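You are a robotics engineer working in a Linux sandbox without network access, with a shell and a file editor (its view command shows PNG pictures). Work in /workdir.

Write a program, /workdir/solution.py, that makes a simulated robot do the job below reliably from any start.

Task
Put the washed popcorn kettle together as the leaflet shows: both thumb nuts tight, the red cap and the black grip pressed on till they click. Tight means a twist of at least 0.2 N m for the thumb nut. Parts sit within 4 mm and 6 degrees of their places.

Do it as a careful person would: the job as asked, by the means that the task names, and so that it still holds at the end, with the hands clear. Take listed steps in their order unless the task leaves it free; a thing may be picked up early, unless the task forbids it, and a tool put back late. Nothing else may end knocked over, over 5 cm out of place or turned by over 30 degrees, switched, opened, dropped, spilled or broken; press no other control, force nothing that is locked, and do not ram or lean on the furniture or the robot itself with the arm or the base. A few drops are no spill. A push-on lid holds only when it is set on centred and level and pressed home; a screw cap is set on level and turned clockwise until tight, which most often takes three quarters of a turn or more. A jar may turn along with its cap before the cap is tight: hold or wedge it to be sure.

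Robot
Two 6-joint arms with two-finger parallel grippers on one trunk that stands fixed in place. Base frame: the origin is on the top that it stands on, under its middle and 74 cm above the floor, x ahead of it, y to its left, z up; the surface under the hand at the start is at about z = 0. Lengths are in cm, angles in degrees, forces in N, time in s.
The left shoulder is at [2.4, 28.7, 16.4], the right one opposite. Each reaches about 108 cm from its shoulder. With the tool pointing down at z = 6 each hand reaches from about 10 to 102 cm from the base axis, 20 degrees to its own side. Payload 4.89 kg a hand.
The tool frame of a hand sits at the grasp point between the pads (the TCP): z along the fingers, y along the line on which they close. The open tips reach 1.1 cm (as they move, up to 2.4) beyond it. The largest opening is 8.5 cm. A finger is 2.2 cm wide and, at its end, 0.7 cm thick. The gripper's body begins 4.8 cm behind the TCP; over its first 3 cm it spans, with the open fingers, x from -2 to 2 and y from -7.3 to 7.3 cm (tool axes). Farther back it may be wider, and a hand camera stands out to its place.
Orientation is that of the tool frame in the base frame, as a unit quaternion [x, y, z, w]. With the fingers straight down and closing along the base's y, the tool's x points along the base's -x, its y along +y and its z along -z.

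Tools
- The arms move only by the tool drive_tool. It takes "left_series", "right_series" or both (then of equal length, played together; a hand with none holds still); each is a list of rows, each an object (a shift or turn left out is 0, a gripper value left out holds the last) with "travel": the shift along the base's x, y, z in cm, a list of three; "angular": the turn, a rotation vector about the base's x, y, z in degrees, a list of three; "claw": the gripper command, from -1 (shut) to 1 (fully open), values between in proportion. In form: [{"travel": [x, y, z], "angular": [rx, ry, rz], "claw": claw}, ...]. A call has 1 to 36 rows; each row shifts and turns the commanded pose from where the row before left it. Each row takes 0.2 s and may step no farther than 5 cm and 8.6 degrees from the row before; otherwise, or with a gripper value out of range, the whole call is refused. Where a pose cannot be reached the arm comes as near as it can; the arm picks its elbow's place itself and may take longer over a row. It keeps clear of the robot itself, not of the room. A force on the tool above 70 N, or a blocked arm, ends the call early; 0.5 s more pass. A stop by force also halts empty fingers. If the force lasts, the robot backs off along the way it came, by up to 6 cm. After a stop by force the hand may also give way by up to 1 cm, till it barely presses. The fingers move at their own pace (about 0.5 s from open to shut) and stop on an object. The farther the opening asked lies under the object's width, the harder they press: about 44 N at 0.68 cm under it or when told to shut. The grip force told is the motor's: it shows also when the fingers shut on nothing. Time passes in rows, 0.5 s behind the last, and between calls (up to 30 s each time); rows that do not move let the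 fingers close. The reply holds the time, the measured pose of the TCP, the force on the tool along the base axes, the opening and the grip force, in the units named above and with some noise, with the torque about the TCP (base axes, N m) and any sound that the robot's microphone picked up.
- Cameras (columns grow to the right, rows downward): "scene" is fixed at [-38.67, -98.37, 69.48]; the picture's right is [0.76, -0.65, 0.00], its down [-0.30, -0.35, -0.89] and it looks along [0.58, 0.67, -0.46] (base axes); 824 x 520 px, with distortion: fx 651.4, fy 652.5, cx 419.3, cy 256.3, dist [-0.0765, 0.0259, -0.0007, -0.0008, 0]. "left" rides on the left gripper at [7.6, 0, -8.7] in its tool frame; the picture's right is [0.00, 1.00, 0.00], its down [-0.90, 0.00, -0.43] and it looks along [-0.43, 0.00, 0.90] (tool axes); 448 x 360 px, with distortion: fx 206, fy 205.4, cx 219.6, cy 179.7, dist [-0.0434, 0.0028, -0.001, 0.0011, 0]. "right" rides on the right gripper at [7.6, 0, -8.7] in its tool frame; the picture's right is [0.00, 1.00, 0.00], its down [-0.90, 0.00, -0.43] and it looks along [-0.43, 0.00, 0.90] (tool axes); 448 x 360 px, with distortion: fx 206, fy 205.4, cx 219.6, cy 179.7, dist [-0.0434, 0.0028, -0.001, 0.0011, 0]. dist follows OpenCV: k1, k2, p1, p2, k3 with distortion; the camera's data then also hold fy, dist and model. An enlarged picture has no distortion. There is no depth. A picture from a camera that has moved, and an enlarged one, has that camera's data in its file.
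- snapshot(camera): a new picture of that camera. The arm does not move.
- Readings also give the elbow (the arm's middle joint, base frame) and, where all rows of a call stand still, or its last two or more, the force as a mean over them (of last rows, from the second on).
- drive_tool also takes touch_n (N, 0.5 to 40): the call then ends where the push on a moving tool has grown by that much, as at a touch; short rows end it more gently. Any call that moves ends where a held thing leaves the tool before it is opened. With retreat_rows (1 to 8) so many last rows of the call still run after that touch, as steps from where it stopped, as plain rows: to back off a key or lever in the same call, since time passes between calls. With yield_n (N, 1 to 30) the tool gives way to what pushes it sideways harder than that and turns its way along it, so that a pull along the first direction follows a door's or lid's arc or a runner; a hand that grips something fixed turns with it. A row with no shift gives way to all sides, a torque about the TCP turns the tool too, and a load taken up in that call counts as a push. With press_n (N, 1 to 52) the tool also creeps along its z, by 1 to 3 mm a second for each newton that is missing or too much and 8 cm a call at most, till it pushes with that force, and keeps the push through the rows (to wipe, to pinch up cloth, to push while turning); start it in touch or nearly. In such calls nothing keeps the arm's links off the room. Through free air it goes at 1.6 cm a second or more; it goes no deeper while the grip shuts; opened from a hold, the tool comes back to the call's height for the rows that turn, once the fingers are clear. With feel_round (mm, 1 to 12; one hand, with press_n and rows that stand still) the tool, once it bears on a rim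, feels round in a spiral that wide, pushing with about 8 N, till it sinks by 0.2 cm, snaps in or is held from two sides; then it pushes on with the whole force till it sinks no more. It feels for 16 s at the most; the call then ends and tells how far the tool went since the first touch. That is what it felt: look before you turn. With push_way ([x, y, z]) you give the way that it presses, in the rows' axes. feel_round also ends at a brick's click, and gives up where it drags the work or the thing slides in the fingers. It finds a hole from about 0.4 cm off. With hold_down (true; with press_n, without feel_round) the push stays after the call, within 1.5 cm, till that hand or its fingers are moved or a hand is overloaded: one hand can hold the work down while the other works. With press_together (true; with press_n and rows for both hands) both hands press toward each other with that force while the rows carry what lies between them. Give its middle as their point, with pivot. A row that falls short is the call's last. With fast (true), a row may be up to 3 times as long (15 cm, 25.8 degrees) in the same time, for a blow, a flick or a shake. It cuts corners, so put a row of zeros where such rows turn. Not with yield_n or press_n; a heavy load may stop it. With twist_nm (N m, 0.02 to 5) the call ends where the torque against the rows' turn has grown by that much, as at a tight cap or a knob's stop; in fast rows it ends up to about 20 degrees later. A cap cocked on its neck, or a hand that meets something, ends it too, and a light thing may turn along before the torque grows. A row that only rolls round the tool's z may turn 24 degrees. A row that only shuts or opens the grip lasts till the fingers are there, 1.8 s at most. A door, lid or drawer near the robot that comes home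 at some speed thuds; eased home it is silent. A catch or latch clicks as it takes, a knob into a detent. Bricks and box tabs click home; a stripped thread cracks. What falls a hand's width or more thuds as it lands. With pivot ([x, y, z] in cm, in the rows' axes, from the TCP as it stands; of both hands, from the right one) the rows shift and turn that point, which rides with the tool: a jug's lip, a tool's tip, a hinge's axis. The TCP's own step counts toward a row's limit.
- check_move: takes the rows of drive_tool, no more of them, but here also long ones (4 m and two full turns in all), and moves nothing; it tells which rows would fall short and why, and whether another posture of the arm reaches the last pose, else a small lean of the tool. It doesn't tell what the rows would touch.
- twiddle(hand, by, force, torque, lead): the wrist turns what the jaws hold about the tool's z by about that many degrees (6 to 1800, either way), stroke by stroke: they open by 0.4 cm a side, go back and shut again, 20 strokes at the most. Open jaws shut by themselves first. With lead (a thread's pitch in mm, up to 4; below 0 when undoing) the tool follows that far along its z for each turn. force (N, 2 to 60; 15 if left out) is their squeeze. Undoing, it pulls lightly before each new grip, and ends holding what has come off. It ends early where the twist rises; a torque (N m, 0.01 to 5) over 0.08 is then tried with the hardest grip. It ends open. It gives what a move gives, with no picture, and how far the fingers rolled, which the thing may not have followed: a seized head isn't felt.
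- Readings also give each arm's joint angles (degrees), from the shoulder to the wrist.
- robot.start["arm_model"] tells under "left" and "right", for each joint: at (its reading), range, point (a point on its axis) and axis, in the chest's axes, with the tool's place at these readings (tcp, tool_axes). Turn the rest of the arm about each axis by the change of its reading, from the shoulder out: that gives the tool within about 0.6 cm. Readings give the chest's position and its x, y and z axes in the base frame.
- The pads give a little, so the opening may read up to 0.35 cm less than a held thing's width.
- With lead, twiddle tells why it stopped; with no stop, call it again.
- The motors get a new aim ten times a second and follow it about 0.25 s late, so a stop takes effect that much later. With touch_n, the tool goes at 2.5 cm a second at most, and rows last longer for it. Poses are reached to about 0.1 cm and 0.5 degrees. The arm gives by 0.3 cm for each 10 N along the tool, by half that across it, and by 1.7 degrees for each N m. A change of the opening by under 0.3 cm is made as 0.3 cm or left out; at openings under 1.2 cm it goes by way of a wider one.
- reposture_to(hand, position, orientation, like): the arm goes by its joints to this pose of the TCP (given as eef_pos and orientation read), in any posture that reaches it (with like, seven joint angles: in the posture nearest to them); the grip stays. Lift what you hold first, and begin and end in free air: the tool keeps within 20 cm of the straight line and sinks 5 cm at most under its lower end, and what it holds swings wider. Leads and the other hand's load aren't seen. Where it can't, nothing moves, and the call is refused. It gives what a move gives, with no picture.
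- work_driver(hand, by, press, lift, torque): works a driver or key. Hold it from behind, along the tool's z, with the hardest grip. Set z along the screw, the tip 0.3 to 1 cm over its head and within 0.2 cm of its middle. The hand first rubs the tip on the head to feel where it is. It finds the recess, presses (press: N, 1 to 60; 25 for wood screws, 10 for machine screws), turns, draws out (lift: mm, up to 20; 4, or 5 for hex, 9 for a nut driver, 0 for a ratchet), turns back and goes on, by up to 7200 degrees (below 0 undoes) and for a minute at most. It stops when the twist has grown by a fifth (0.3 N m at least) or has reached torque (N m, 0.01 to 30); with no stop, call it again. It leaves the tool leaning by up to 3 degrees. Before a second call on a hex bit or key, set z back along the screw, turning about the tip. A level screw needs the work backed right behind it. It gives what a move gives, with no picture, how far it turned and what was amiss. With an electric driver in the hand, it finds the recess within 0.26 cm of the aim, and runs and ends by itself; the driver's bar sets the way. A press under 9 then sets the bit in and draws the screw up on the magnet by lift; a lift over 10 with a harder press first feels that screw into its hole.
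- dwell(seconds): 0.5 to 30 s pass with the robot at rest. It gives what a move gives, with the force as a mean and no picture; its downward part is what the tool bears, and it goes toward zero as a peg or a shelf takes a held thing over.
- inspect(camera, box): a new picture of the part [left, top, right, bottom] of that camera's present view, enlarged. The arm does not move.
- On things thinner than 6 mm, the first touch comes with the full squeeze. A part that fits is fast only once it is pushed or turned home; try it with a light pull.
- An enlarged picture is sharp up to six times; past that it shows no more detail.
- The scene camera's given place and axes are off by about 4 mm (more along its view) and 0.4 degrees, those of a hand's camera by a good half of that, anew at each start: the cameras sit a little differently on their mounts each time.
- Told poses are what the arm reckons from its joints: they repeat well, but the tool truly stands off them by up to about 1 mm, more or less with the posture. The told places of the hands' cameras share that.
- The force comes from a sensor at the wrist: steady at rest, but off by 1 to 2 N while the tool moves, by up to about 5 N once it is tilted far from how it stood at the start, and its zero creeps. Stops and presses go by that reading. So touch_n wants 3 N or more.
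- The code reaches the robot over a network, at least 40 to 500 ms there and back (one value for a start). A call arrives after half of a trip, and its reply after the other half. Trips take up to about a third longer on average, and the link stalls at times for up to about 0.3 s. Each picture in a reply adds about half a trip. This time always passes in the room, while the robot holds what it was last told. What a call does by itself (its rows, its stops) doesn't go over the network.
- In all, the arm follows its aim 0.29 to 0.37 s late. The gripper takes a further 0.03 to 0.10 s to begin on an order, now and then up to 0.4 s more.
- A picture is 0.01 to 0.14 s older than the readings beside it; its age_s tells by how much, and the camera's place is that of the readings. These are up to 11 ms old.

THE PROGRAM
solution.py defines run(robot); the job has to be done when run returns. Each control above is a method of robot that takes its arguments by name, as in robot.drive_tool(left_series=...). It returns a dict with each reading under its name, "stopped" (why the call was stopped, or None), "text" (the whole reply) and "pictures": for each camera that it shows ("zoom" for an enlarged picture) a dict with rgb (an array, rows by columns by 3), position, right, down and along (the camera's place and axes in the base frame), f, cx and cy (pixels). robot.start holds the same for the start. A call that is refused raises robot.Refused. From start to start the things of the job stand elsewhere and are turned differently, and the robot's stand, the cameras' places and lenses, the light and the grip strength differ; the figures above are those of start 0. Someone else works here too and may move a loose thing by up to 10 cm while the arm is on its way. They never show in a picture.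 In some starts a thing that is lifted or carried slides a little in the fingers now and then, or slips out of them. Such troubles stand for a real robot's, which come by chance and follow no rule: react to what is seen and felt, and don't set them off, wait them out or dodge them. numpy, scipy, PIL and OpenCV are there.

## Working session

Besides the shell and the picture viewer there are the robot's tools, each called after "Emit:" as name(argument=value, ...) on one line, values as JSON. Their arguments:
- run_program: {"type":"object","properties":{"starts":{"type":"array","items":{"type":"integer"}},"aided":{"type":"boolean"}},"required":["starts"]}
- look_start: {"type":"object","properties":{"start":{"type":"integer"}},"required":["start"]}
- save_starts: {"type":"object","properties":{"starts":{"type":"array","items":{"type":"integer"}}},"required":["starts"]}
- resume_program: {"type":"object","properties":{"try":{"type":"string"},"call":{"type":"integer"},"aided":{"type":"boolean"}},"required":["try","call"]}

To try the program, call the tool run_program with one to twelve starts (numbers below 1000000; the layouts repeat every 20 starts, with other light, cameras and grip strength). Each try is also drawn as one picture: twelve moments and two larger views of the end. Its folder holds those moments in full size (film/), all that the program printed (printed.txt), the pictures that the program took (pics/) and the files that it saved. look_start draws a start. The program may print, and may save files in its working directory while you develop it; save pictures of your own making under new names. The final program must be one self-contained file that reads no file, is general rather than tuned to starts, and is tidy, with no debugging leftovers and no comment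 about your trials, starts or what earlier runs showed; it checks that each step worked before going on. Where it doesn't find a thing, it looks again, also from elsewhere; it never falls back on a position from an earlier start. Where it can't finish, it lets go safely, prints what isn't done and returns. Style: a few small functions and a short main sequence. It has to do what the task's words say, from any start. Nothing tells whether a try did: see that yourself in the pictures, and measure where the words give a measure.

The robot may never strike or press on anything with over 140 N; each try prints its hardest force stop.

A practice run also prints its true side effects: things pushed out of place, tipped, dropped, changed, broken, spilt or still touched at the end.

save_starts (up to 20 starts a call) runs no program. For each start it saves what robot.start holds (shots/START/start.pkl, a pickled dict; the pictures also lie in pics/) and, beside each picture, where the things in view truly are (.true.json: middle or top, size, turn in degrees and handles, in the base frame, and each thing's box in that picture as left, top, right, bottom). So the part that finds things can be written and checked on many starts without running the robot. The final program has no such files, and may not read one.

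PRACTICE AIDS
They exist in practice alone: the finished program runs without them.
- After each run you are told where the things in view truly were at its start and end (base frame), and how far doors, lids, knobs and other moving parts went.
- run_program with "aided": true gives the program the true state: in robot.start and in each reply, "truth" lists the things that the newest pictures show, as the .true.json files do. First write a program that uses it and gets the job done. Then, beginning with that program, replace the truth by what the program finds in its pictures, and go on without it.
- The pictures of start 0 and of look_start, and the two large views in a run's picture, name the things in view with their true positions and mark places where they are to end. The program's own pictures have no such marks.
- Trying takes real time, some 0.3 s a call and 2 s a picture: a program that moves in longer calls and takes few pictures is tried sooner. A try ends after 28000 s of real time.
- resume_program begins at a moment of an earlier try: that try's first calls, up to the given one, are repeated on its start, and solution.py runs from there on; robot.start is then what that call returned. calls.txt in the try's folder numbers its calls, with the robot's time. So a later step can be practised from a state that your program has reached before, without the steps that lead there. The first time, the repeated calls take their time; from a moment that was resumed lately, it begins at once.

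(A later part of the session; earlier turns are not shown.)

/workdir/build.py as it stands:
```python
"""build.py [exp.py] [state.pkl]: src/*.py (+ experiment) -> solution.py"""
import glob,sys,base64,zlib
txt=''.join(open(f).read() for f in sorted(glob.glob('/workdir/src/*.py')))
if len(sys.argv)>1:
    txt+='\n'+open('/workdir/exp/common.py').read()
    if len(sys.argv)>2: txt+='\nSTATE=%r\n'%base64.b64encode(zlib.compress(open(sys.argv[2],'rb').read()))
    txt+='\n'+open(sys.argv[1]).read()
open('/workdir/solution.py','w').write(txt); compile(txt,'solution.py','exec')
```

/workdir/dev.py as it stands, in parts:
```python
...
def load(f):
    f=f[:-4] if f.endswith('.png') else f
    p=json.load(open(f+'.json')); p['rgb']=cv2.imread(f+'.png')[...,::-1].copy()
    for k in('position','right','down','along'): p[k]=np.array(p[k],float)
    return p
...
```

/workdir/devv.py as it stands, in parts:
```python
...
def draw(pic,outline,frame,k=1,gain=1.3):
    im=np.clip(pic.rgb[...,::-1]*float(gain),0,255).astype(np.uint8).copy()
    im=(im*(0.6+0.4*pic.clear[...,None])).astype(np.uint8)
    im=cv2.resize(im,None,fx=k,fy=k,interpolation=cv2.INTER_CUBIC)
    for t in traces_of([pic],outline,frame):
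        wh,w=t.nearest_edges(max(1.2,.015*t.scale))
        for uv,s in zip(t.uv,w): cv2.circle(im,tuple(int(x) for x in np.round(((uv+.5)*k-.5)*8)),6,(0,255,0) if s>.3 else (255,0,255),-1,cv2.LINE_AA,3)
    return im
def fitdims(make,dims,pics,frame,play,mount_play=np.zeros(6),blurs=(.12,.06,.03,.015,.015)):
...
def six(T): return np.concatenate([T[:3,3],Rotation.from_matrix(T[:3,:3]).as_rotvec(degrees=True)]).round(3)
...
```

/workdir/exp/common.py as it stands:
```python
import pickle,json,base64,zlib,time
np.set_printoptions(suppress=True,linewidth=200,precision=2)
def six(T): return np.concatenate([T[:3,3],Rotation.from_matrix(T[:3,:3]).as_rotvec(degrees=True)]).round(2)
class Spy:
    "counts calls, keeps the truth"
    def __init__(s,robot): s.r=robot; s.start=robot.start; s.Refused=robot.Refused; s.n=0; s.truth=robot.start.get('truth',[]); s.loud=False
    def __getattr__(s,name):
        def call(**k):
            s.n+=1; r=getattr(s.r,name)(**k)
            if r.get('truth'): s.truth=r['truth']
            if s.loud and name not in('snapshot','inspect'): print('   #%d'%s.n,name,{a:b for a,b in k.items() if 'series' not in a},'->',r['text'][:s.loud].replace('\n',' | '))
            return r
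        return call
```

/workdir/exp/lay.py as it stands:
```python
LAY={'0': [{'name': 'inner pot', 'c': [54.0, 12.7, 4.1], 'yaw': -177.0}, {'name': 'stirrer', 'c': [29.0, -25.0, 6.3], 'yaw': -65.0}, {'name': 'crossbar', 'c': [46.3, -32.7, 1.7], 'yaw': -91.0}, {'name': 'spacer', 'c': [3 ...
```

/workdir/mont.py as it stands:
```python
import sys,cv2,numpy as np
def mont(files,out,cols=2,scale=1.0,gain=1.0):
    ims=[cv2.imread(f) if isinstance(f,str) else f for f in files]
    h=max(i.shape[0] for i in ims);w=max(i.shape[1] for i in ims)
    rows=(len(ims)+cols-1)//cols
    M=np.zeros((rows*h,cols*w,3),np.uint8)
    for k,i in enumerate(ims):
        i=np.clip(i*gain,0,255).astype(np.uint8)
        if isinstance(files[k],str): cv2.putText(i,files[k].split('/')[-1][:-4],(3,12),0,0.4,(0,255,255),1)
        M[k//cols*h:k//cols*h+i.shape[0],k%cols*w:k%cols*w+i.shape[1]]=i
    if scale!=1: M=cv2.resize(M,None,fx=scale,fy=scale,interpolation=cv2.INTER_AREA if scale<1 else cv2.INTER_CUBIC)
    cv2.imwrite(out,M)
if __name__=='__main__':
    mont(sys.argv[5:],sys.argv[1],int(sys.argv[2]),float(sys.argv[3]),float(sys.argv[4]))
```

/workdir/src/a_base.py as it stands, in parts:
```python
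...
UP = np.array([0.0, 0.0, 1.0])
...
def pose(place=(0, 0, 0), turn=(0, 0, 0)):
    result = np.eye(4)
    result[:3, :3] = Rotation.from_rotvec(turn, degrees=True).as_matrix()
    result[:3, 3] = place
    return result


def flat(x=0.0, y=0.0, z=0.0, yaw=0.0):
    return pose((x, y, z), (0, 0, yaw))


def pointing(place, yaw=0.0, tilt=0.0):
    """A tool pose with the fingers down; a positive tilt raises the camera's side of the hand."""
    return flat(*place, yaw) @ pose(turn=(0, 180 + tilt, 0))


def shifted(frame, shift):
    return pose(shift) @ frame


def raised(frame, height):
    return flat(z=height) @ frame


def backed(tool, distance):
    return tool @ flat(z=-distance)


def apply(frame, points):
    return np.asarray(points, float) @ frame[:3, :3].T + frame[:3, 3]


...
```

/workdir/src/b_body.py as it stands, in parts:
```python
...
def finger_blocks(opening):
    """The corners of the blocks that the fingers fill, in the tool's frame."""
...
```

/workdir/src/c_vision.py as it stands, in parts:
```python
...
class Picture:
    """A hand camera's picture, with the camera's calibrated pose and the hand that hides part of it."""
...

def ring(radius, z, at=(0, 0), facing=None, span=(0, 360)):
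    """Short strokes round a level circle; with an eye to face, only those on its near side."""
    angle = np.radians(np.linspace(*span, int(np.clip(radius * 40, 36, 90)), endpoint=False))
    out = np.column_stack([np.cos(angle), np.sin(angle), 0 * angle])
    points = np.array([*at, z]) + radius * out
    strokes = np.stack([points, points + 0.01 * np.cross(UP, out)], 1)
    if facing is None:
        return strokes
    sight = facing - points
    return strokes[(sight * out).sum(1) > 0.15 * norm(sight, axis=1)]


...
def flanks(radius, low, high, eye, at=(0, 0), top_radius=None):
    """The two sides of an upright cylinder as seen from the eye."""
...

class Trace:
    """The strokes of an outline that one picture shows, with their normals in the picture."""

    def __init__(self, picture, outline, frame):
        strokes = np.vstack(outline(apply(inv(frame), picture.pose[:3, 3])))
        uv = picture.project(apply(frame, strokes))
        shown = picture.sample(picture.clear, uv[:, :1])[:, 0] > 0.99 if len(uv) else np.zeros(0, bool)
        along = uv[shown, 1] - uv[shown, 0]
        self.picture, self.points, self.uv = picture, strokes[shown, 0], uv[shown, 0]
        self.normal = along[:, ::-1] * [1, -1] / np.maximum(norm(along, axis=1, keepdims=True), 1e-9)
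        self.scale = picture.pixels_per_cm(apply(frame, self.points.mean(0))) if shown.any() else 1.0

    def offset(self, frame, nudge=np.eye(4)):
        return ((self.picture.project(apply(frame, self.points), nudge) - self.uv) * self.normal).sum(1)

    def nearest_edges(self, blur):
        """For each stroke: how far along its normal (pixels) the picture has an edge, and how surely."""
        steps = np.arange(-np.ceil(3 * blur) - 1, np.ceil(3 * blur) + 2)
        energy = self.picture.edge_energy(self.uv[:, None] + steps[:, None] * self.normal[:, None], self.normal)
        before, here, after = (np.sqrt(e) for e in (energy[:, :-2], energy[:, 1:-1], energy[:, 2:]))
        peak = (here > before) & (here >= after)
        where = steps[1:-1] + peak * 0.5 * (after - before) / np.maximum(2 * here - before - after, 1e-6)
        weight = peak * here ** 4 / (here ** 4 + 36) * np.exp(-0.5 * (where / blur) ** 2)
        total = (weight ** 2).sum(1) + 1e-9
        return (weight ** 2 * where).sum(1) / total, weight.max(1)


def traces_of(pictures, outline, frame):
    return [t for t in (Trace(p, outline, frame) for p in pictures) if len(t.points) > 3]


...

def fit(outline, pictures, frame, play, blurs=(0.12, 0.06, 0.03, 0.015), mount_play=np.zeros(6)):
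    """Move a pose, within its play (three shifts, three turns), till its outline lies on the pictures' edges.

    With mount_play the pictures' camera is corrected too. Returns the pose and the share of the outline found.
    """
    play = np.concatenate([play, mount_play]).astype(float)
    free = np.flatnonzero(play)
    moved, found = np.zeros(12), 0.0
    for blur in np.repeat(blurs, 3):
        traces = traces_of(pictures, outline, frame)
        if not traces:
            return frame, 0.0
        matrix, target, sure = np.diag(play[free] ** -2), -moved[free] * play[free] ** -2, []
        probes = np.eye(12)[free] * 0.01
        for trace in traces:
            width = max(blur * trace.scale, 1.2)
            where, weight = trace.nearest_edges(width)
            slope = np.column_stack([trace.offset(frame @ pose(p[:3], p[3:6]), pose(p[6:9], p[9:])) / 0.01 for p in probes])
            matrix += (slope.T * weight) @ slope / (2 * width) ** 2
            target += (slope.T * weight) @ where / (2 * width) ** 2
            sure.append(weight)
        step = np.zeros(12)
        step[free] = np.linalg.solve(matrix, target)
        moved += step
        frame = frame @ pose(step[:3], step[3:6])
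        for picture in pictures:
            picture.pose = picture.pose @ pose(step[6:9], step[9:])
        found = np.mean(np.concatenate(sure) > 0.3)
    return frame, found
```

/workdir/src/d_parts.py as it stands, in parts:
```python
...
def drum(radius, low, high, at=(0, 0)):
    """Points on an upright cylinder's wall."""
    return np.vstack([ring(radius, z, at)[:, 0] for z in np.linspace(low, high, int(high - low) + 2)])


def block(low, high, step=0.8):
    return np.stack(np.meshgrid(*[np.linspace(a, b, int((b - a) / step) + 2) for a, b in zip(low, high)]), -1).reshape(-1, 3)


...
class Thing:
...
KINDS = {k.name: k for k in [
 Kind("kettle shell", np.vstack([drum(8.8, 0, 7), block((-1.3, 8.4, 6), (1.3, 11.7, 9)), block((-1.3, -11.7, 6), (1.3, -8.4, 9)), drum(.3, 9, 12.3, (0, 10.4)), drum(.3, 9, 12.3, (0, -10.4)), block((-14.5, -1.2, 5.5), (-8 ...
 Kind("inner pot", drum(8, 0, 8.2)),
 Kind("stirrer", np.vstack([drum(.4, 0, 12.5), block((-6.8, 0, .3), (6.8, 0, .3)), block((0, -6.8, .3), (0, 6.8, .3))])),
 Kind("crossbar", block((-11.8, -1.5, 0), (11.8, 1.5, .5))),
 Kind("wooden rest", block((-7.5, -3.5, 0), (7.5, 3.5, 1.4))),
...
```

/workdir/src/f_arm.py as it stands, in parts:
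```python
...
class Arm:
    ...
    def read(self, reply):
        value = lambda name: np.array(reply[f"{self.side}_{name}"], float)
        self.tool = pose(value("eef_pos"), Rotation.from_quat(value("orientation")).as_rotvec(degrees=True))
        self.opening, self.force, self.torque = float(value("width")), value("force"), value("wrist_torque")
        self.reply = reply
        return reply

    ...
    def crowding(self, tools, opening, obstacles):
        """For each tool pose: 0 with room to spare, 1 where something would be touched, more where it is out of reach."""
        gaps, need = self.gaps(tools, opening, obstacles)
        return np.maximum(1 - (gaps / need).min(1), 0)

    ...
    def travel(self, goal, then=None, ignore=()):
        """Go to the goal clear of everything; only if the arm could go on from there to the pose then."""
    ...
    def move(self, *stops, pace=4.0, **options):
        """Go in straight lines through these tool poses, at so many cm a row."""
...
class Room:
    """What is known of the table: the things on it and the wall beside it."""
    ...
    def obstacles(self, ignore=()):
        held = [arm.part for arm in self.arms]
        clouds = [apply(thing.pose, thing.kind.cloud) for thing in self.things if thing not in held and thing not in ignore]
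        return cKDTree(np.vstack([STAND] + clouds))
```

View /tmp/a.png

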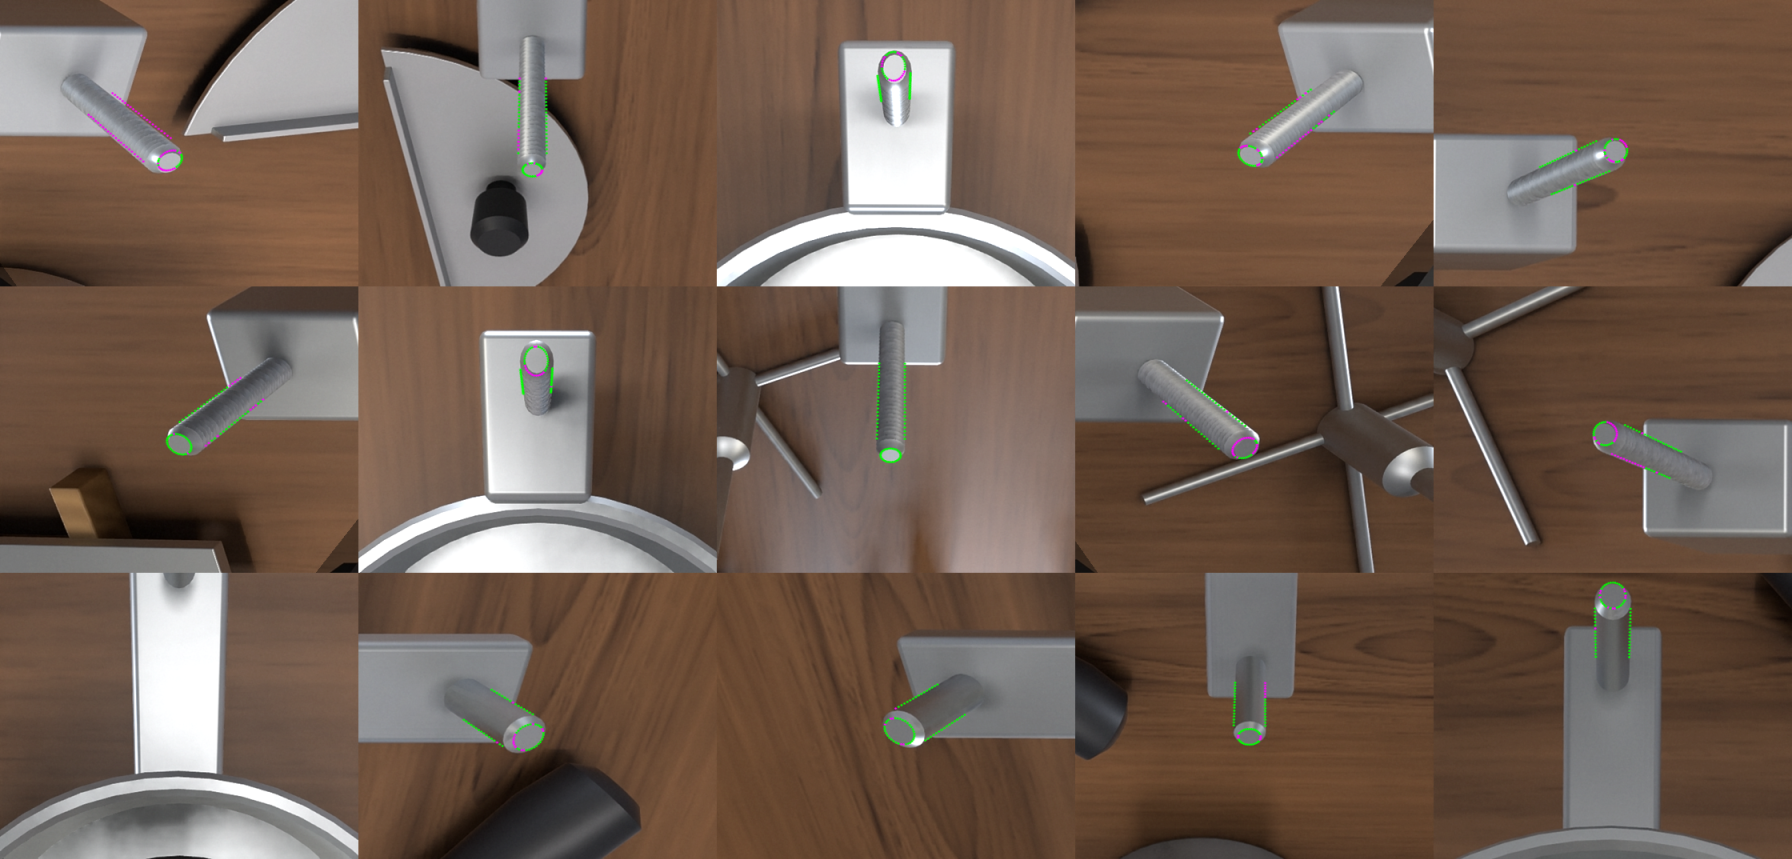

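```bash
cd /workdir && python3 - <<'E'
s=open('src/c_vision.py').read()
i=s.index('def fit(')
s=s[:i]+'''def lens_change(values):
    """A camera's correction: three shifts, three turns and a change of focal length in per cent."""
    return pose(values[:3], values[3:6]) @ np.diag([1, 1, 1 + values[6] / 100, 1])


def fit(outline, pictures, frame, play, blurs=(0.12, 0.06, 0.03, 0.015), camera_play=np.zeros(7)):
    """Move a pose, within its play (three shifts, three turns), till its outline lies on the pictures' edges.

    With camera_play the pictures' camera is corrected too. Returns the pose and the share of the outline found.
    """
    play = np.concatenate([play, camera_play]).astype(float)
    free = np.flatnonzero(play)
    probes = [(pose(p[:3], p[3:6]), lens_change(p[6:])) for p in np.eye(13)[free] * 0.01]
    moved, found = np.zeros(13), 0.0
    for blur in np.repeat(blurs, 3):
        traces = traces_of(pictures, outline, frame)
        if not traces:
            return frame, 0.0
        matrix, target, sure = np.diag(play[free] ** -2), -moved[free] * play[free] ** -2, []
        for trace in traces:
            width = max(blur * trace.scale, 1.2)
            where, weight = trace.nearest_edges(width)
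            slope = np.column_stack([trace.offset(frame @ change, nudge) / 0.01 for change, nudge in probes])
            matrix += (slope.T * weight) @ slope / (2 * width) ** 2
            target += (slope.T * weight) @ where / (2 * width) ** 2
            sure.append(weight)
        step = np.zeros(13)
        step[free] = np.linalg.solve(matrix, target)
        moved += step
        frame = frame @ pose(step[:3], step[3:6])
        for picture in pictures:
            picture.pose = picture.pose @ lens_change(step[6:])
        found = np.mean(np.concatenate(sure) > 0.3)
    return frame, found
'''
open('src/c_vision.py','w').write(s)
E
cat > /tmp/t.py <<'E'
exec(open('/workdir/devv.py').read())
import time
def post(eye,tip,r,top,length,at): return [ring(tip,top,at),flanks(r,top-length,top-.2,eye,at)]
def kettle(eye,d=(2.22,12.3,10.4,13.0,9.05)):
    S=np.vstack([ring(x+s*.125,d[0]) for x in (2.35,4.35,6.35) for s in(-1,1)]); P=S[:,0]; at=P+(eye-P)*(4.8/(eye[2]-2.2))
    return [S[norm(at[:,:2],axis=1)<8.1]]+post(eye,.2,.3,d[1],2.5,(0,d[2]))+post(eye,.2,.3,d[1],2.5,(0,-d[2]))+post(eye,.285,.4,d[4],1.8,(-d[3],0))
for run in ['013_start40','014_start42','014_start45']:
  for side in('right','left'):
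    K,out=pickle.load(open(f'runs/{run}/{side}.pkl','rb')); told=Picture(out[0][1][0]).pose; tm=inv(out[0][0])@told
    res=[]
    for sub in (range(len(out)),[0,1,2,3],[0,1,2],[1,2,4]):
        t0=time.time()
        pics=[Picture(q,hand=[apply(out[i][0],b) for b in finger_blocks(8.52)]) for i in sub for q in out[i][1]]
        f,found=fit(kettle,pics,shifted(K,(.2,-.1,0)),(.5,.5,.05,0,0,1),blurs=(.25,.12,.06,.03,.015),camera_play=[.3,.3,.3,.4,.4,.4,.5])
        m=inv(Picture(pics[0].data).pose)@pics[0].pose
        if not res:
            m0=m; res=1
            ff,d,_,r=fitdims(lambda d:(lambda eye:kettle(eye,d)),(2.22,12.3,10.4,13.0,9.05),[Picture(p.data,m) for p in pics],f,(.5,.5,0,0,0,1),blurs=(.03,.015)); print(d)
            pickle.dump((f,m),open(f'runs/{run}/{side}_cal.pkl','wb'))
        P=apply(inv(tm@m0),[0,0,1.]); c=(tm@m)[:3,3]; v=apply(tm@m,P)-c; hit=c+v*(1-c[2])/v[2]
        print(run,side,six(inv(K)@f)[[0,1,2,5]],m[:3,3],round(norm(m[:3,2])*100-100,2),round(found,2),'inhand',hit[:2],round(time.time()-t0,1))
E
python3 /tmp/t.py
```

```text
[ 2.207 12.315 10.397 13.012  9.035]
013_start40 right [-0.019  0.02   0.004 -0.02 ] [ 0.08  -0.083  0.139] -0.34 0.95 inhand [-0.  0.] 4.3
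013_start40 right [-0.012  0.008  0.012  0.002] [ 0.099 -0.084  0.133] -0.33 0.96 inhand [-0.007  0.015] 0.7
013_start40 right [-0.012  0.013  0.012  0.031] [ 0.093 -0.092  0.126] -0.33 0.97 inhand [-0.007  0.016] 0.5
013_start40 right [-0.014  0.009 -0.003  0.305] [ 0.062 -0.079  0.141] -0.28 0.96 inhand [-0.006  0.019] 0.5
[ 2.205 12.325 10.395 13.     9.047]
013_start40 left [-0.019  0.016 -0.009  0.056] [-0.046  0.026  0.299] -0.41 0.95 inhand [ 0. -0.] 4.6
013_start40 left [-0.018  0.015  0.01  -0.212] [-0.014  0.032  0.276] -0.38 0.95 inhand [-0.014  0.001] 0.7
013_start40 left [-0.02   0.01   0.01  -0.185] [-0.015  0.025  0.23 ] -0.19 0.95 inhand [-0.017  0.001] 0.5
013_start40 left [-0.016  0.008  0.038 -0.03 ] [-0.035  0.025  0.206] -0.18 0.95 inhand [-0.027  0.002] 0.5
[ 2.206 12.315 10.397 13.002  9.027]
014_start42 right [-0.013 -0.016 -0.013  0.076] [ 0.039 -0.214  0.125] -0.41 0.96 inhand [-0. -0.] 4.1
014_start42 right [-0.013 -0.016  0.005 -0.169] [ 0.061 -0.21   0.087] -0.28 0.97 inhand [-0.012 -0.005] 0.6
014_start42 right [-0.015 -0.02   0.005 -0.048] [ 0.046 -0.219  0.084] -0.29 0.98 inhand [-0.008 -0.007] 0.5
014_start42 right [-0.014 -0.019 -0.007  0.244] [ 0.013 -0.205  0.079] -0.23 0.97 inhand [-0.013 -0.005] 0.5
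[ 2.21  12.323 10.399 13.016  8.994]
014_start42 left [ 0.092 -0.035  0.039 -0.058] [-0.11   0.025 -0.349] -0.18 0.87 inhand [0. 0.] 4.7
014_start42 left [ 0.082 -0.027 -0.027 -0.282] [-0.082 -0.024 -0.246] -0.38 0.96 inhand [ 0.066 -0.002] 0.7
014_start42 left [ 0.076 -0.03  -0.016 -0.17 ] [-0.09   0.012 -0.3  ] -0.22 0.96 inhand [0.038 0.   ] 0.5
014_start42 left [ 0.073 -0.032  0.01   0.7  ] [-0.18   0.041 -0.319] -0.24 0.96 inhand [0.01  0.014] 0.5
[ 2.213 12.306 10.399 13.005  9.063]
014_start45 right [-0.051  0.    -0.005  0.048] [-0.092 -0.097  0.415] -0.42 0.96 inhand [ 0. -0.] 4.6
014_start45 right [-0.054 -0.004  0.005  0.164] [-0.105 -0.092  0.389] -0.29 0.96 inhand [-0.01 -0.  ] 0.7
014_start45 right [-0.056 -0.002  0.006  0.087] [-0.098 -0.116  0.396] -0.39 0.96 inhand [-0.001 -0.001] 0.5
014_start45 right [-0.054 -0.005 -0.054  0.33 ] [-0.123 -0.128  0.446] -0.32 0.97 inhand [0.043 0.003] 0.5
[ 2.207 12.324 10.394 13.003  9.044]
014_start45 left [-0.057  0.025  0.023  0.086] [-0.111 -0.113  0.202] -0.37 0.96 inhand [0. 0.] 4.5
014_start45 left [-0.059  0.024 -0.008 -0.041] [-0.105 -0.142  0.217] -0.3 0.97 inhand [ 0.032 -0.006] 0.7
014_start45 left [-0.06   0.021 -0.009  0.055] [-0.112 -0.153  0.206] -0.29 0.96 inhand [ 0.031 -0.004] 0.5
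014_start45 left [-0.058  0.018  0.037 -0.007] [-0.104 -0.125  0.16 ] -0.28 0.96 inhand [-0.009 -0.003] 0.5
```

```bash
cd /workdir && cat >> exp/common.py <<'E'
def post_(eye,tip,r,top,length,at): return [ring(tip,top,at),flanks(r,top-length,top-.2,eye,at)]
def kettle_(eye,d=(2.21,12.32,10.4,13.0,9.03)):
    S=np.vstack([ring(x+s*.125,d[0]) for x in (2.35,4.35,6.35) for s in(-1,1)]); P=S[:,0]; at=P+(eye-P)*(4.8/(eye[2]-2.2))
    return [S[norm(at[:,:2],axis=1)<8.1]]+post_(eye,.2,.3,d[1],2.5,(0,d[2]))+post_(eye,.2,.3,d[1],2.5,(0,-d[2]))+post_(eye,.285,.4,d[4],1.8,(-d[3],0))
def calibrate_(a,K):
    pics=[]
    for yaw,tilt,h in [(0,0,15),(90,0,15),(-90,0,15),(180,0,15)]:
        a.travel(backed(K@pointing((0,0,2),yaw,tilt),h))
        pics+=[a.picture(apply(K,drum(6.6,2,2)))]+[a.picture(apply(K,P)+block((-1.5,)*3,(1.5,)*3,9)) for P in([0,10.4,11.5],[0,-10.4,11.5],[-13,0,8])]
    a.kettle,found=fit(kettle_,pics,K,(.5,.5,.05,0,0,1),blurs=(.25,.12,.06,.03,.015),camera_play=[.3,.3,.3,.4,.4,.4,.5])
    a.mount=inv(Picture(pics[0].data).pose)@pics[0].pose
def from_layout(robot,room):
    tr=robot.start['truth']
    lay=max(LAY.values(),key=lambda l:sum(any(norm(np.subtract(t['c'],u['centre']))<.2 for t in l) for u in tr))
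    for t in lay:
        x,y,z=t['c']; n=t['name']; f=flat(x,y,1.4 if n=='crossbar' else 0,t['yaw'])
        if n=='kettle shell': f=flat(x+2.8,y); room.wall=y+64.5; K=f
        if n in KINDS: room.things.append(Thing(KINDS[n],f))
    return K
E
cat exp/lay.py >> exp/common.py
cat > exp/e2.py <<'E'
def run(robot):
    robot=Spy(robot); room=Room(robot); K=from_layout(robot,room); R,L=room.arms
    park={R:pointing((38,-55,42),0),L:pointing((40,36,42),-20)}
    for a in room.arms: a.move(raised(a.tool,42-a.tool[2,3]))
    for a in room.arms: a.travel(park[a])
    out={}
    for a,names in((R,['stirrer','crossbar','spacer','shaft bush','thumb nut','shaft cap','kettle leaflet']),(L,['inner pot','half lid','drive gear','handle grip'])):
        calibrate_(a,K)
        for n in names:
            t=max([t for t in room.things if t.kind.name==n],key=lambda t:t.pose[0,3]); views=[]
            h={'stirrer':18,'crossbar':16,'inner pot':18,'half lid':11,'kettle leaflet':45}.get(n,8)
            for yaw,tilt in [(0,0),(90,0),(-90,0),(170,0),(0,40),(90,-25),(-90,-25),(180,-25),(0,-25),(30,-35),(-30,-35)]:
                T=backed(pointing(t.pose[:3,3]+UP,yaw,tilt),h)
                if a.crowding([T],a.opening,room.obstacles())[0]>.5: continue
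                try: a.travel(T)
                except Trouble as e: print(e); continue
                w=a.picture(); tr=min([u for u in robot.truth if u['name']==n],key=lambda u:norm(u['centre'][:2]-t.pose[:2,3]),default=None)
                if tr: t.pose=flat(*tr['centre'][:2],t.pose[2,3],tr['yaw'])
                ps=[a.picture(apply(t.pose,t.kind.cloud)*1.0+[[0,0,0]])]
                ps=[a.picture(np.vstack([apply(t.pose,t.kind.cloud)+d for d in((.5,.5,0),(-.5,-.5,0))]))]
                if n=='stirrer': ps+=[a.picture(apply(t.pose,drum(1.5,z,z+3))) for z in(0,9.5)]
                if n=='inner pot': ps+=[a.picture(apply(t.pose,drum(1.5,0,2)))]
                views.append((a.tool,tr,w.data,[p.data for p in ps]))
            out[n]=(a.mount,views); print(n,len(views))
        a.travel(park[a])
    pickle.dump(out,open('parts.pkl','wb'))
E
python3 build.py exp/e2.py
```

```text
(no output)
```

Emit:
run_program(starts=[49], aided=true)

```text
start 49: the program ran to its end; ended at 594 s after 525 calls; force stops 0; side effects: none; picture: runs/015_start49/film.png
truly, at the start (base frame, cm): inner pot middle [57.2, 29.1, 4.1], turned 157.0 degrees; stirrer middle [26.1, -21.1, 6.3], turned -111.0 degrees; crossbar middle [42.7, -27.2, 1.7], turned -89.0 degrees; spacer middle [40.4, -47.4, 0.8], turned -99.0 degrees; spacer middle [36.4, -39.9, 0.8], turned -59.0 degrees; half lid middle [31.0, 25.8, 1.5], turned -89.0 degrees; shaft bush middle [47.3, -37.9, 0.7], turned -118.0 degrees; drive gear middle [39.9, 42.6, 0.8], turned -13.0 degrees; thumb nut middle [22.4, -38.8, 0.8], turned 158.0 degrees; shaft cap middle [29.9, -45.5, 0.9], turned -42.0 degrees; handle grip middle [41.2, 53.5, 1.3], turned -123.0 degrees; kettle leaflet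 middle [63.9, -24.0, 13.3], turned -90.0 degrees; wooden rest middle [42.7, -27.2, 0.7], turned -89.0 degrees; pod stand leaflet middle [88.6, 32.0, 13.3], turned 90.0 degrees; kettle shell middle [32.2, 3.0, 6.2], turned -90.0 degrees; decaf pod carton middle [85.5, -19.0, 5.0], turned 95.0 degrees
truly, at the end (base frame, cm): inner pot middle [57.2, 29.1, 4.1], turned 157.0 degrees; stirrer middle [26.1, -21.1, 6.3], turned -111.0 degrees; crossbar middle [42.7, -27.2, 1.7], turned -89.0 degrees; spacer middle [40.4, -47.4, 0.8], turned -99.0 degrees; spacer middle [36.4, -39.9, 0.8], turned -59.0 degrees; shaft bush middle [47.3, -37.9, 0.7], turned -118.0 degrees; drive gear middle [39.9, 42.6, 0.8], turned -13.0 degrees; thumb nut middle [22.4, -38.8, 0.8], turned 158.0 degrees; shaft cap middle [29.9, -45.5, 0.9], turned -42.0 degrees; handle grip middle [41.2, 53.5, 1.3], turned -123.0 degrees
stirrer 9
crossbar 8
spacer 8
shaft bush 8
thumb nut 3
shaft cap 8
kettle leaflet 9
inner pot 10
half lid 7
drive gear 8
handle grip 7
```

```bash
cd /workdir && cat > /tmp/t.py <<'E'
exec(open('/workdir/devv.py').read())
D=pickle.load(open('runs/015_start49/parts.pkl','rb'))
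ims=[]
for n,idx in [('half lid',[0,2,4,5,6]),('handle grip',[0,1,3,4,5]),('drive gear',[0,4]),('shaft cap',[0,4,6]),('spacer',[0,4]),('shaft bush',[4]),('thumb nut',[0,1]),('crossbar',[0,1,4]),('kettle leaflet',[0,1])]:
    for i in idx: ims.append(D[n][1][i][3][0]['rgb'][...,::-1].copy())
    print(n,D[n][1][0][1])
mont(ims,'/tmp/a.png',5,.85,1.2)
E
python3 /tmp/t.py
```

```text
half lid {'name': 'half lid', 'centre': [31.0, 25.8, 1.5], 'size': [16.1, 6.6, 3.0], 'yaw': -89.0, 'tilt': 0, 'foot_top_z': [0.0, 3.0]}
handle grip {'name': 'handle grip', 'centre': [41.2, 53.5, 1.3], 'size': [2.8, 2.8, 7.0], 'yaw': -123.0, 'tilt': 87, 'foot_top_z': [-0.3, 2.9]}
drive gear {'name': 'drive gear', 'centre': [39.9, 42.6, 0.8], 'size': [5.0, 5.0, 1.6], 'yaw': -13.0, 'tilt': 0, 'foot_top_z': [0.0, 1.6]}
shaft cap {'name': 'shaft cap', 'centre': [29.9, -45.5, 0.9], 'size': [2.0, 2.0, 1.7], 'yaw': -42.0, 'tilt': 0, 'foot_top_z': [0.0, 1.7]}
spacer {'name': 'spacer', 'centre': [40.4, -47.4, 0.8], 'size': [1.8, 1.8, 1.6], 'yaw': -99.0, 'tilt': 0, 'foot_top_z': [0.0, 1.6]}
shaft bush {'name': 'shaft bush', 'centre': [47.3, -37.9, 0.7], 'size': [1.8, 1.8, 1.4], 'yaw': -118.0, 'tilt': 0, 'foot_top_z': [0.0, 1.4]}
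thumb nut {'name': 'thumb nut', 'centre': [22.4, -38.8, 0.8], 'size': [2.6, 2.6, 1.5], 'yaw': 158.0, 'tilt': 0, 'foot_top_z': [0.0, 1.5]}
crossbar {'name': 'crossbar', 'centre': [42.7, -27.2, 1.7], 'size': [23.6, 3.0, 0.5], 'yaw': -89.0, 'tilt': 0, 'foot_top_z': [1.4, 1.9]}
kettle leaflet {'name': 'kettle leaflet', 'centre': [63.9, -24.0, 13.3], 'size': [42.0, 19.3, 26.5], 'yaw': -90.0, 'tilt': 0, 'foot_top_z': [0.0, 26.5]}
```

View /tmp/a.png

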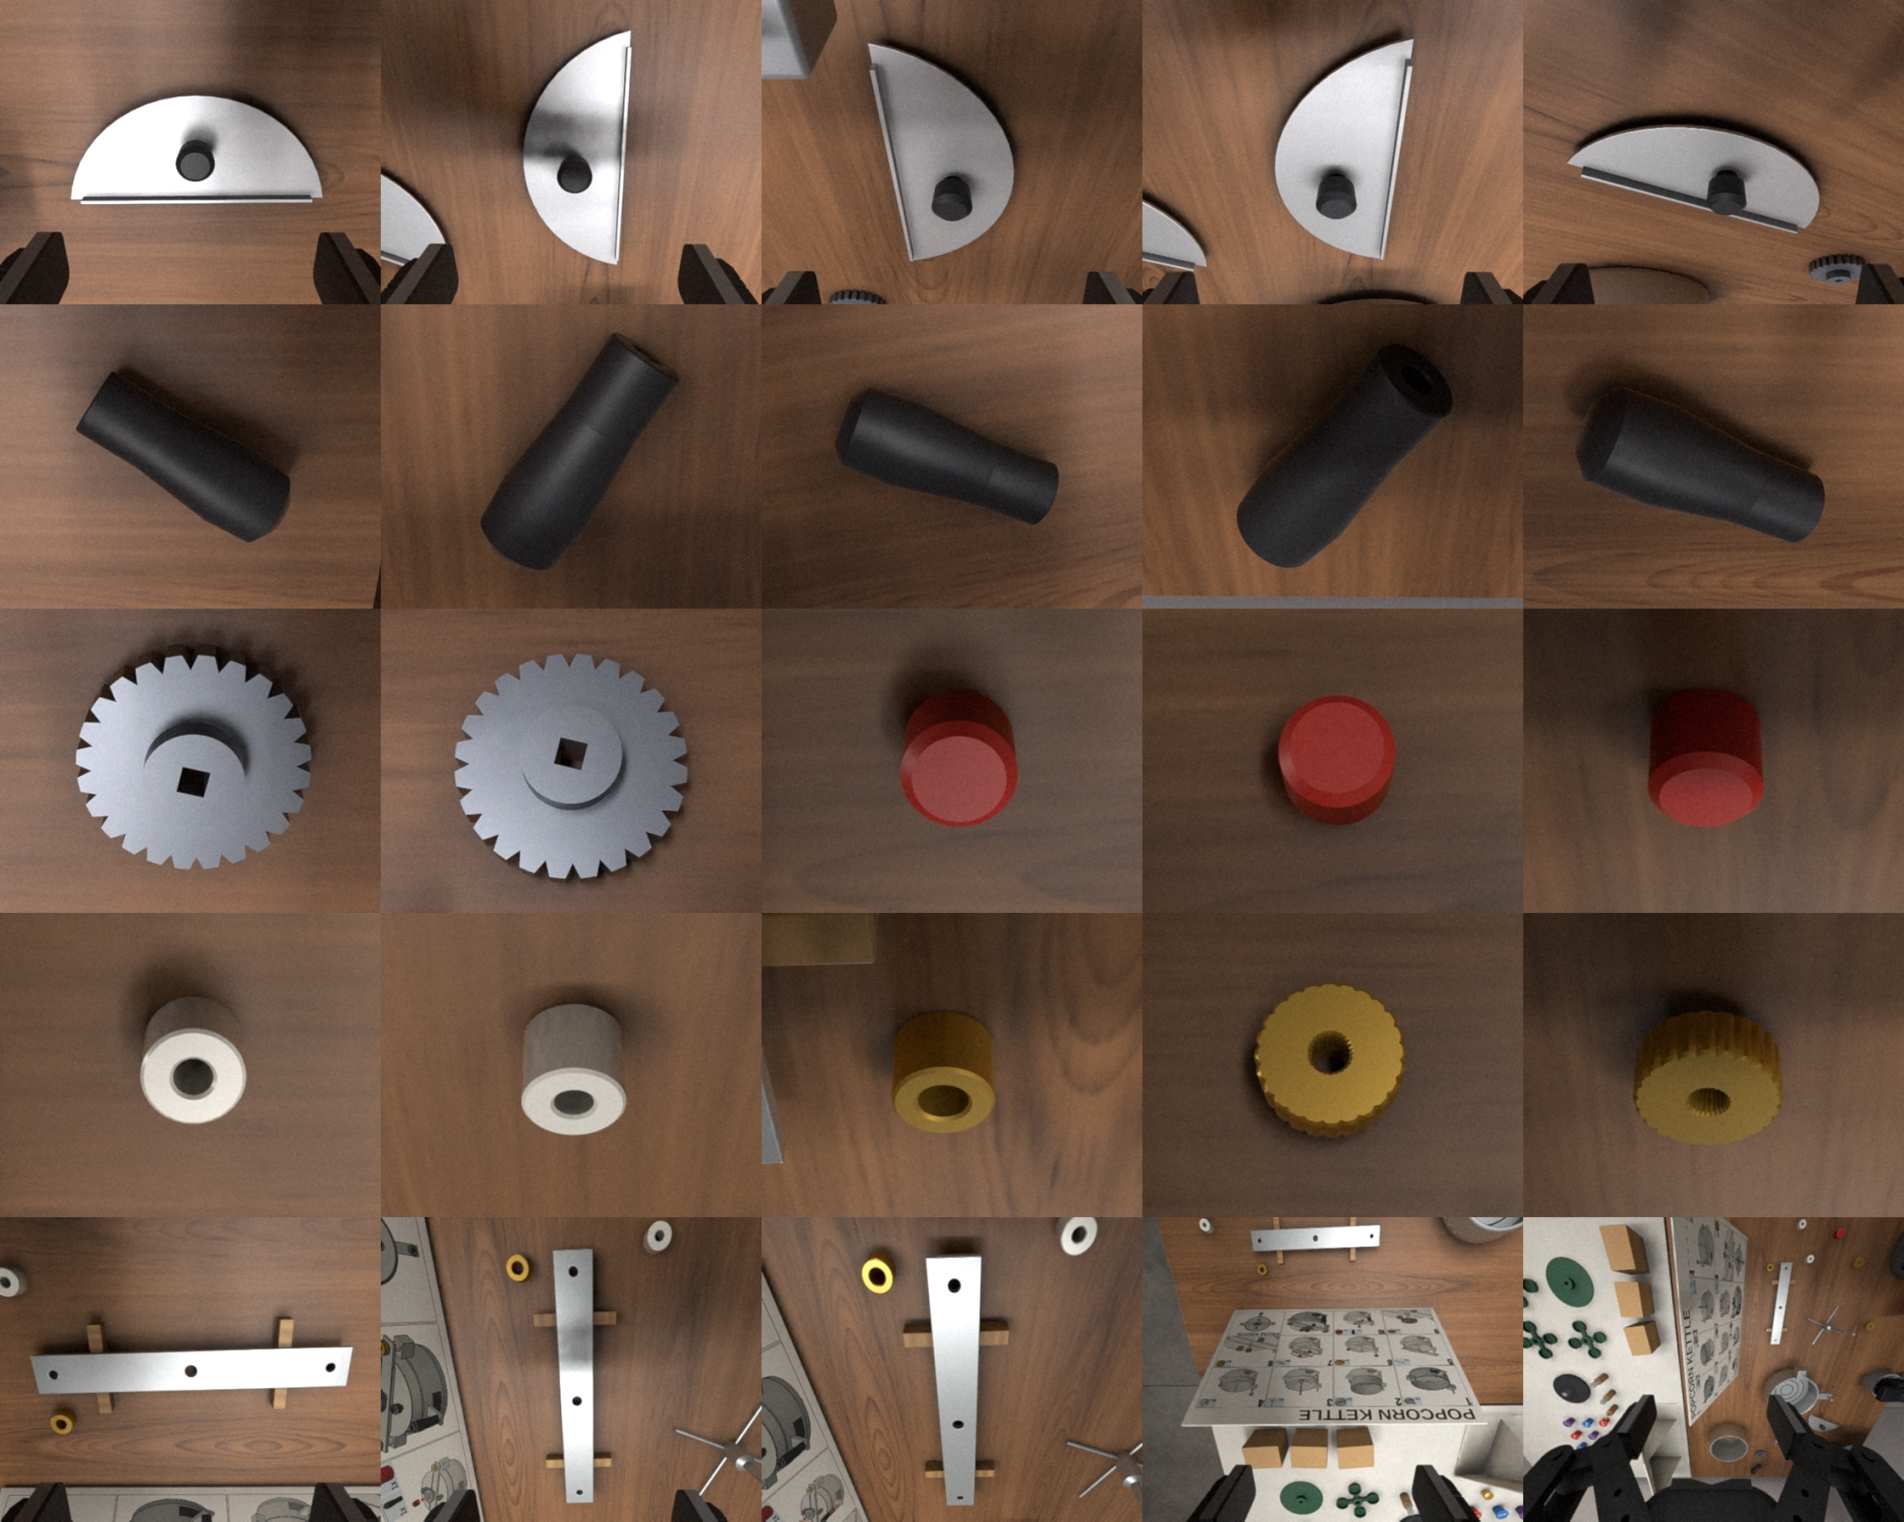

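```bash
cd /workdir && python3 - <<'E'
s=open('src/c_vision.py').read()
i=s.index('def ring('); j=s.index('class Trace')
s=s[:i]+'''def ring(radius, z, at=(0, 0), span=(0, 360)):
    """Short strokes round a level circle."""
    angle = np.radians(np.linspace(*span, int(np.clip(radius * 40, 36, 90)), endpoint=False))
    out = np.column_stack([np.cos(angle), np.sin(angle), 0 * angle])
    points = np.array([*at, z]) + radius * out
    return np.stack([points, points + 0.01 * np.cross(UP, out)], 1)


def line(start, end, spacing=0.15):
    start, way = np.array(start, float), np.subtract(end, start)
    points = start + np.linspace(0.08, 0.92, int(np.clip(norm(way) / spacing, 4, 40)))[:, None] * way
    return np.stack([points, points + 0.01 * way / norm(way)], 1)


def loop(corners, spacing=0.15):
    return np.vstack([line(a, b, spacing) for a, b in zip(corners, np.roll(corners, 1, 0))])


def turned(eye, profile, at=(0, 0)):
    """The outline, seen from the eye, of a round thing whose profile (radius, height) runs out, up and back in."""
    profile, sight = np.array(profile, float), eye[:2] - at
    faces = np.diff(profile, axis=0)[:, ::-1] * (1, -1)
    faces /= norm(faces, axis=1, keepdims=True)
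    strokes = [np.zeros((0, 2, 3))]
    for i, (radius, z) in enumerate(profile):
        beside = faces[max(i - 1, 0):i + 1]
        sharp = beside[0] @ beside[1] < 0.85 if len(beside) == 2 else beside[0, 0] == 0
        if radius and sharp:
            rim = ring(radius, z, at)
            across = (rim[:, 0, :2] - at) @ sight / radius - radius
            strokes.append(rim[(beside[:, :1] * across + beside[:, 1:] * (eye[2] - z) > 0.1 * norm(eye - (*at, z))).any(0)])
    for (out, up), low, high in zip(faces, profile, profile[1:]):
        graze = (low[0] - up / max(out, 1e-6) * (eye[2] - low[1])) / max(norm(sight), 1e-6)
        if abs(graze) < 0.95 and high[1] - low[1] > 0.3 and norm(sight) > 0.15 * abs(eye[2] - high[1]):
            for angle in np.arctan2(sight[1], sight[0]) + np.arccos(graze) * np.array([1, -1]):
                strokes.append(line(*[(at[0] + r * np.cos(angle), at[1] + r * np.sin(angle), z) for r, z in (low, high)]))
    return np.vstack(strokes)


'''+s[j:]
open('src/c_vision.py','w').write(s)
s=open('exp/common.py').read()
s=s.replace("return [ring(tip,top,at),flanks(r,top-length,top-.2,eye,at)]","return [ring(tip,top,at),turned(eye,[(r,top-length),(r,top-.15)],at)]")
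open('exp/common.py','w').write(s)
E
cat > /tmp/t.py <<'E'
exec(open('/workdir/devv.py').read())
D=pickle.load(open('runs/015_start49/parts.pkl','rb'))
def lid(d):
    R,e,zt,kx,kr,kt,kz,lx,lz,ll,kb=d
    a=np.degrees(np.arccos(e/R)); c=np.sqrt(R*R-e*e)
    return lambda eye:[ring(R,zt,span=(-a+2,a)),line((lx,-ll,lz),(lx,ll,lz)),line((e,-ll,lz),(e,ll,lz)),line((e,ll,zt),(e,c,zt),1),line((e,-ll,zt),(e,-c,zt),1),turned(eye,[(kr,kb),(kr,kz),(kt,3),(0,3)],(kx,0))]
def grip(d):
    r0,r1,z1,r2,z2,r3,z3,r4,h=d
    return lambda eye:[turned(eye,[(h,0),(r0,0),(r1,z1),(r2,z2),(r3,z3),(r4,7),(0,7)])]
def gear(d):
    R,r,wt,zt,hub,sq,ph=d
    pts=[(q*np.cos(np.radians(15*k+ph+o)),q*np.sin(np.radians(15*k+ph+o)),zt) for k in range(24) for q,o in((R,-wt),(R,wt),(r,7.5))]
    return lambda eye:[loop(pts,1),turned(eye,[(hub,zt),(hub,1.6),(0,1.6)]),loop([(sq*i,sq*j,1.6) for i,j in((1,1),(1,-1),(-1,-1),(-1,1))],.07)]
def tube(h): return lambda d:(lambda eye:[turned(eye,[(d[1],0),(d[0],0),(d[0],h-d[2]),(d[1],h-d[2])])])
def cap(d): return lambda eye:[turned(eye,[(.4,0),(d[0],0),(d[0],d[2]),(d[1],1.7),(0,1.7)])]
def bar(d): return lambda eye:[loop([(d[0]*i,d[1]*j,.5) for i,j in((1,1),(1,-1),(-1,-1),(-1,1))]),ring(d[2],.5),ring(d[3],.5,(d[4],0)),ring(d[3],.5,(-d[4],0))]
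def pot(d): return lambda eye:[ring(d[0],8.2),ring(d[1],8.2),ring(d[2],d[3]),turned(eye,[(.4,.4),(.4,1.8)])]
def stir(d):
    sq,hub,hz,az,ar,cz=d
    def f(eye):
        o=[turned(eye,[(.4,cz+.3),(.4,9.7)]),turned(eye,[(hub,.7),(hub,hz),(.4,cz)])]
        for k in range(4):
            F=pose((0,0,az),(0,0,90*k))@pose(turn=(0,90,0)); o.append(apply(F,turned(apply(inv(F),eye),[(ar,1.2),(ar,6.8)])))
        return o
    return f
ims=[]
for n,make,d,off,play in [('half lid',lid,[8.2,1.6,.2,4.2,1,.8,2.7,1.8,.8,7.2,1.2],flat(0,-4.9,0,90),(.5,.5,0,0,0,2)),
  ('handle grip',grip,[1.1,1.05,2,1.3,4.5,1.4,6.4,1.0,.45],pose((0,0,1.3),(87,0,0))@flat(z=-3.5),(.5,.5,.3,3,3,0)),
  ('drive gear',gear,[2.5,2.15,3.5,.8,1.1,.31,0],np.eye(4),(.5,.5,0,0,0,2)),
  ('spacer',tube(1.6),[.9,.36,0.02],np.eye(4),(.5,.5,0,0,0,0)),('shaft bush',tube(1.4),[.9,.48,0.02],np.eye(4),(.5,.5,0,0,0,0)),('thumb nut',tube(1.5),[1.28,.38,0.0],np.eye(4),(.5,.5,0,0,0,0)),
  ('shaft cap',cap,[1,.85,1.55],np.eye(4),(.5,.5,0,0,0,0)),('crossbar',bar,[11.8,1.5,.5,.39,10.4],flat(z=1.4),(.5,.5,0,0,0,2)),
  ('inner pot',pot,[8,7.8,.29,2],np.eye(4),(.5,.5,0,0,0,0)),('stirrer',stir,[.28,.9,2.4,.3,.17,2.8],np.eye(4),(.5,.5,0,0,0,2))]:
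    m,V=D[n]; pics=[Picture(p,m,[apply(T,b) for b in finger_blocks(8.52)]) for T,tr,w,ps in V for p in ps]; tr=V[-1][1]
    base=flat(*tr['centre'][:2],0,tr['yaw']); opts=[base@flat(yaw=y)@off for y in((0,180) if n in('half lid','handle grip') else (0,))]
    f,found=max([fit(make(d),pics,o,play,blurs=(.25,.12,.06)) for o in opts],key=lambda r:r[1])
    f,dd,_,res=fitdims(make,d,pics,f,play,blurs=(.12,.06,.03,.015))
    f,found=fit(make(dd),pics,f,play,blurs=(.015,))
    print(n,six(inv(base)@f),dd,round(found,2),res.mean().round(3))
    pickle.dump(f,open('/tmp/pose_%s.pkl'%n.split()[-1],'wb'))
    ims+=[draw(pics[i],make(dd),f) for i in((0,len(pics)-1,len(pics)-2,len(pics)-3) if n in('half lid','handle grip','stirrer') else (len(pics)-2,))]
mont(ims,'/tmp/a.png',5,.9)
E
python3 /tmp/t.py
```

```text
half lid [ -0.049   4.972   0.      0.      0.    -89.835] [8.407 1.736 0.497 4.825 1.062 0.812 2.65  1.738 0.799 7.2   1.2  ] 0.79 0.036
handle grip [-0.023  3.68   1.264 87.361  0.561  0.534] [1.001 1.131 2.088 1.282 4.488 1.394 6.352 0.967 0.395] 0.02 0.023
drive gear [ 0.047 -0.008  0.     0.     0.     3.577] [2.614 2.243 4.043 0.919 1.097 0.297 3.634] 0.85 0.009
spacer [ 0.001 -0.103  0.     0.     0.    -0.   ] [0.901 0.337 0.028] 0.86 0.011
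shaft bush [ 0.061 -0.1    0.     0.     0.     0.   ] [0.892 0.443 0.043] 0.75 0.013
thumb nut [0.03  0.031 0.    0.    0.    0.   ] [1.285 0.336 0.   ] 0.69 0.012
shaft cap [-0.094 -0.004  0.     0.     0.     0.   ] [0.998 0.802 1.509] 0.72 0.013
crossbar [ 0.054 -0.149  1.4    0.     0.     0.282] [11.797  1.52   0.412  0.308 10.388] 1.0 0.035
inner pot [0.013 0.004 0.    0.    0.    0.   ] [8.021 7.681 0.379 2.448] 0.88 0.021
stirrer [ 0.067 -0.11   0.     0.     0.    -0.148] [0.28  0.9   3.046 0.322 0.08  2.94 ] 0.78 0.024
```

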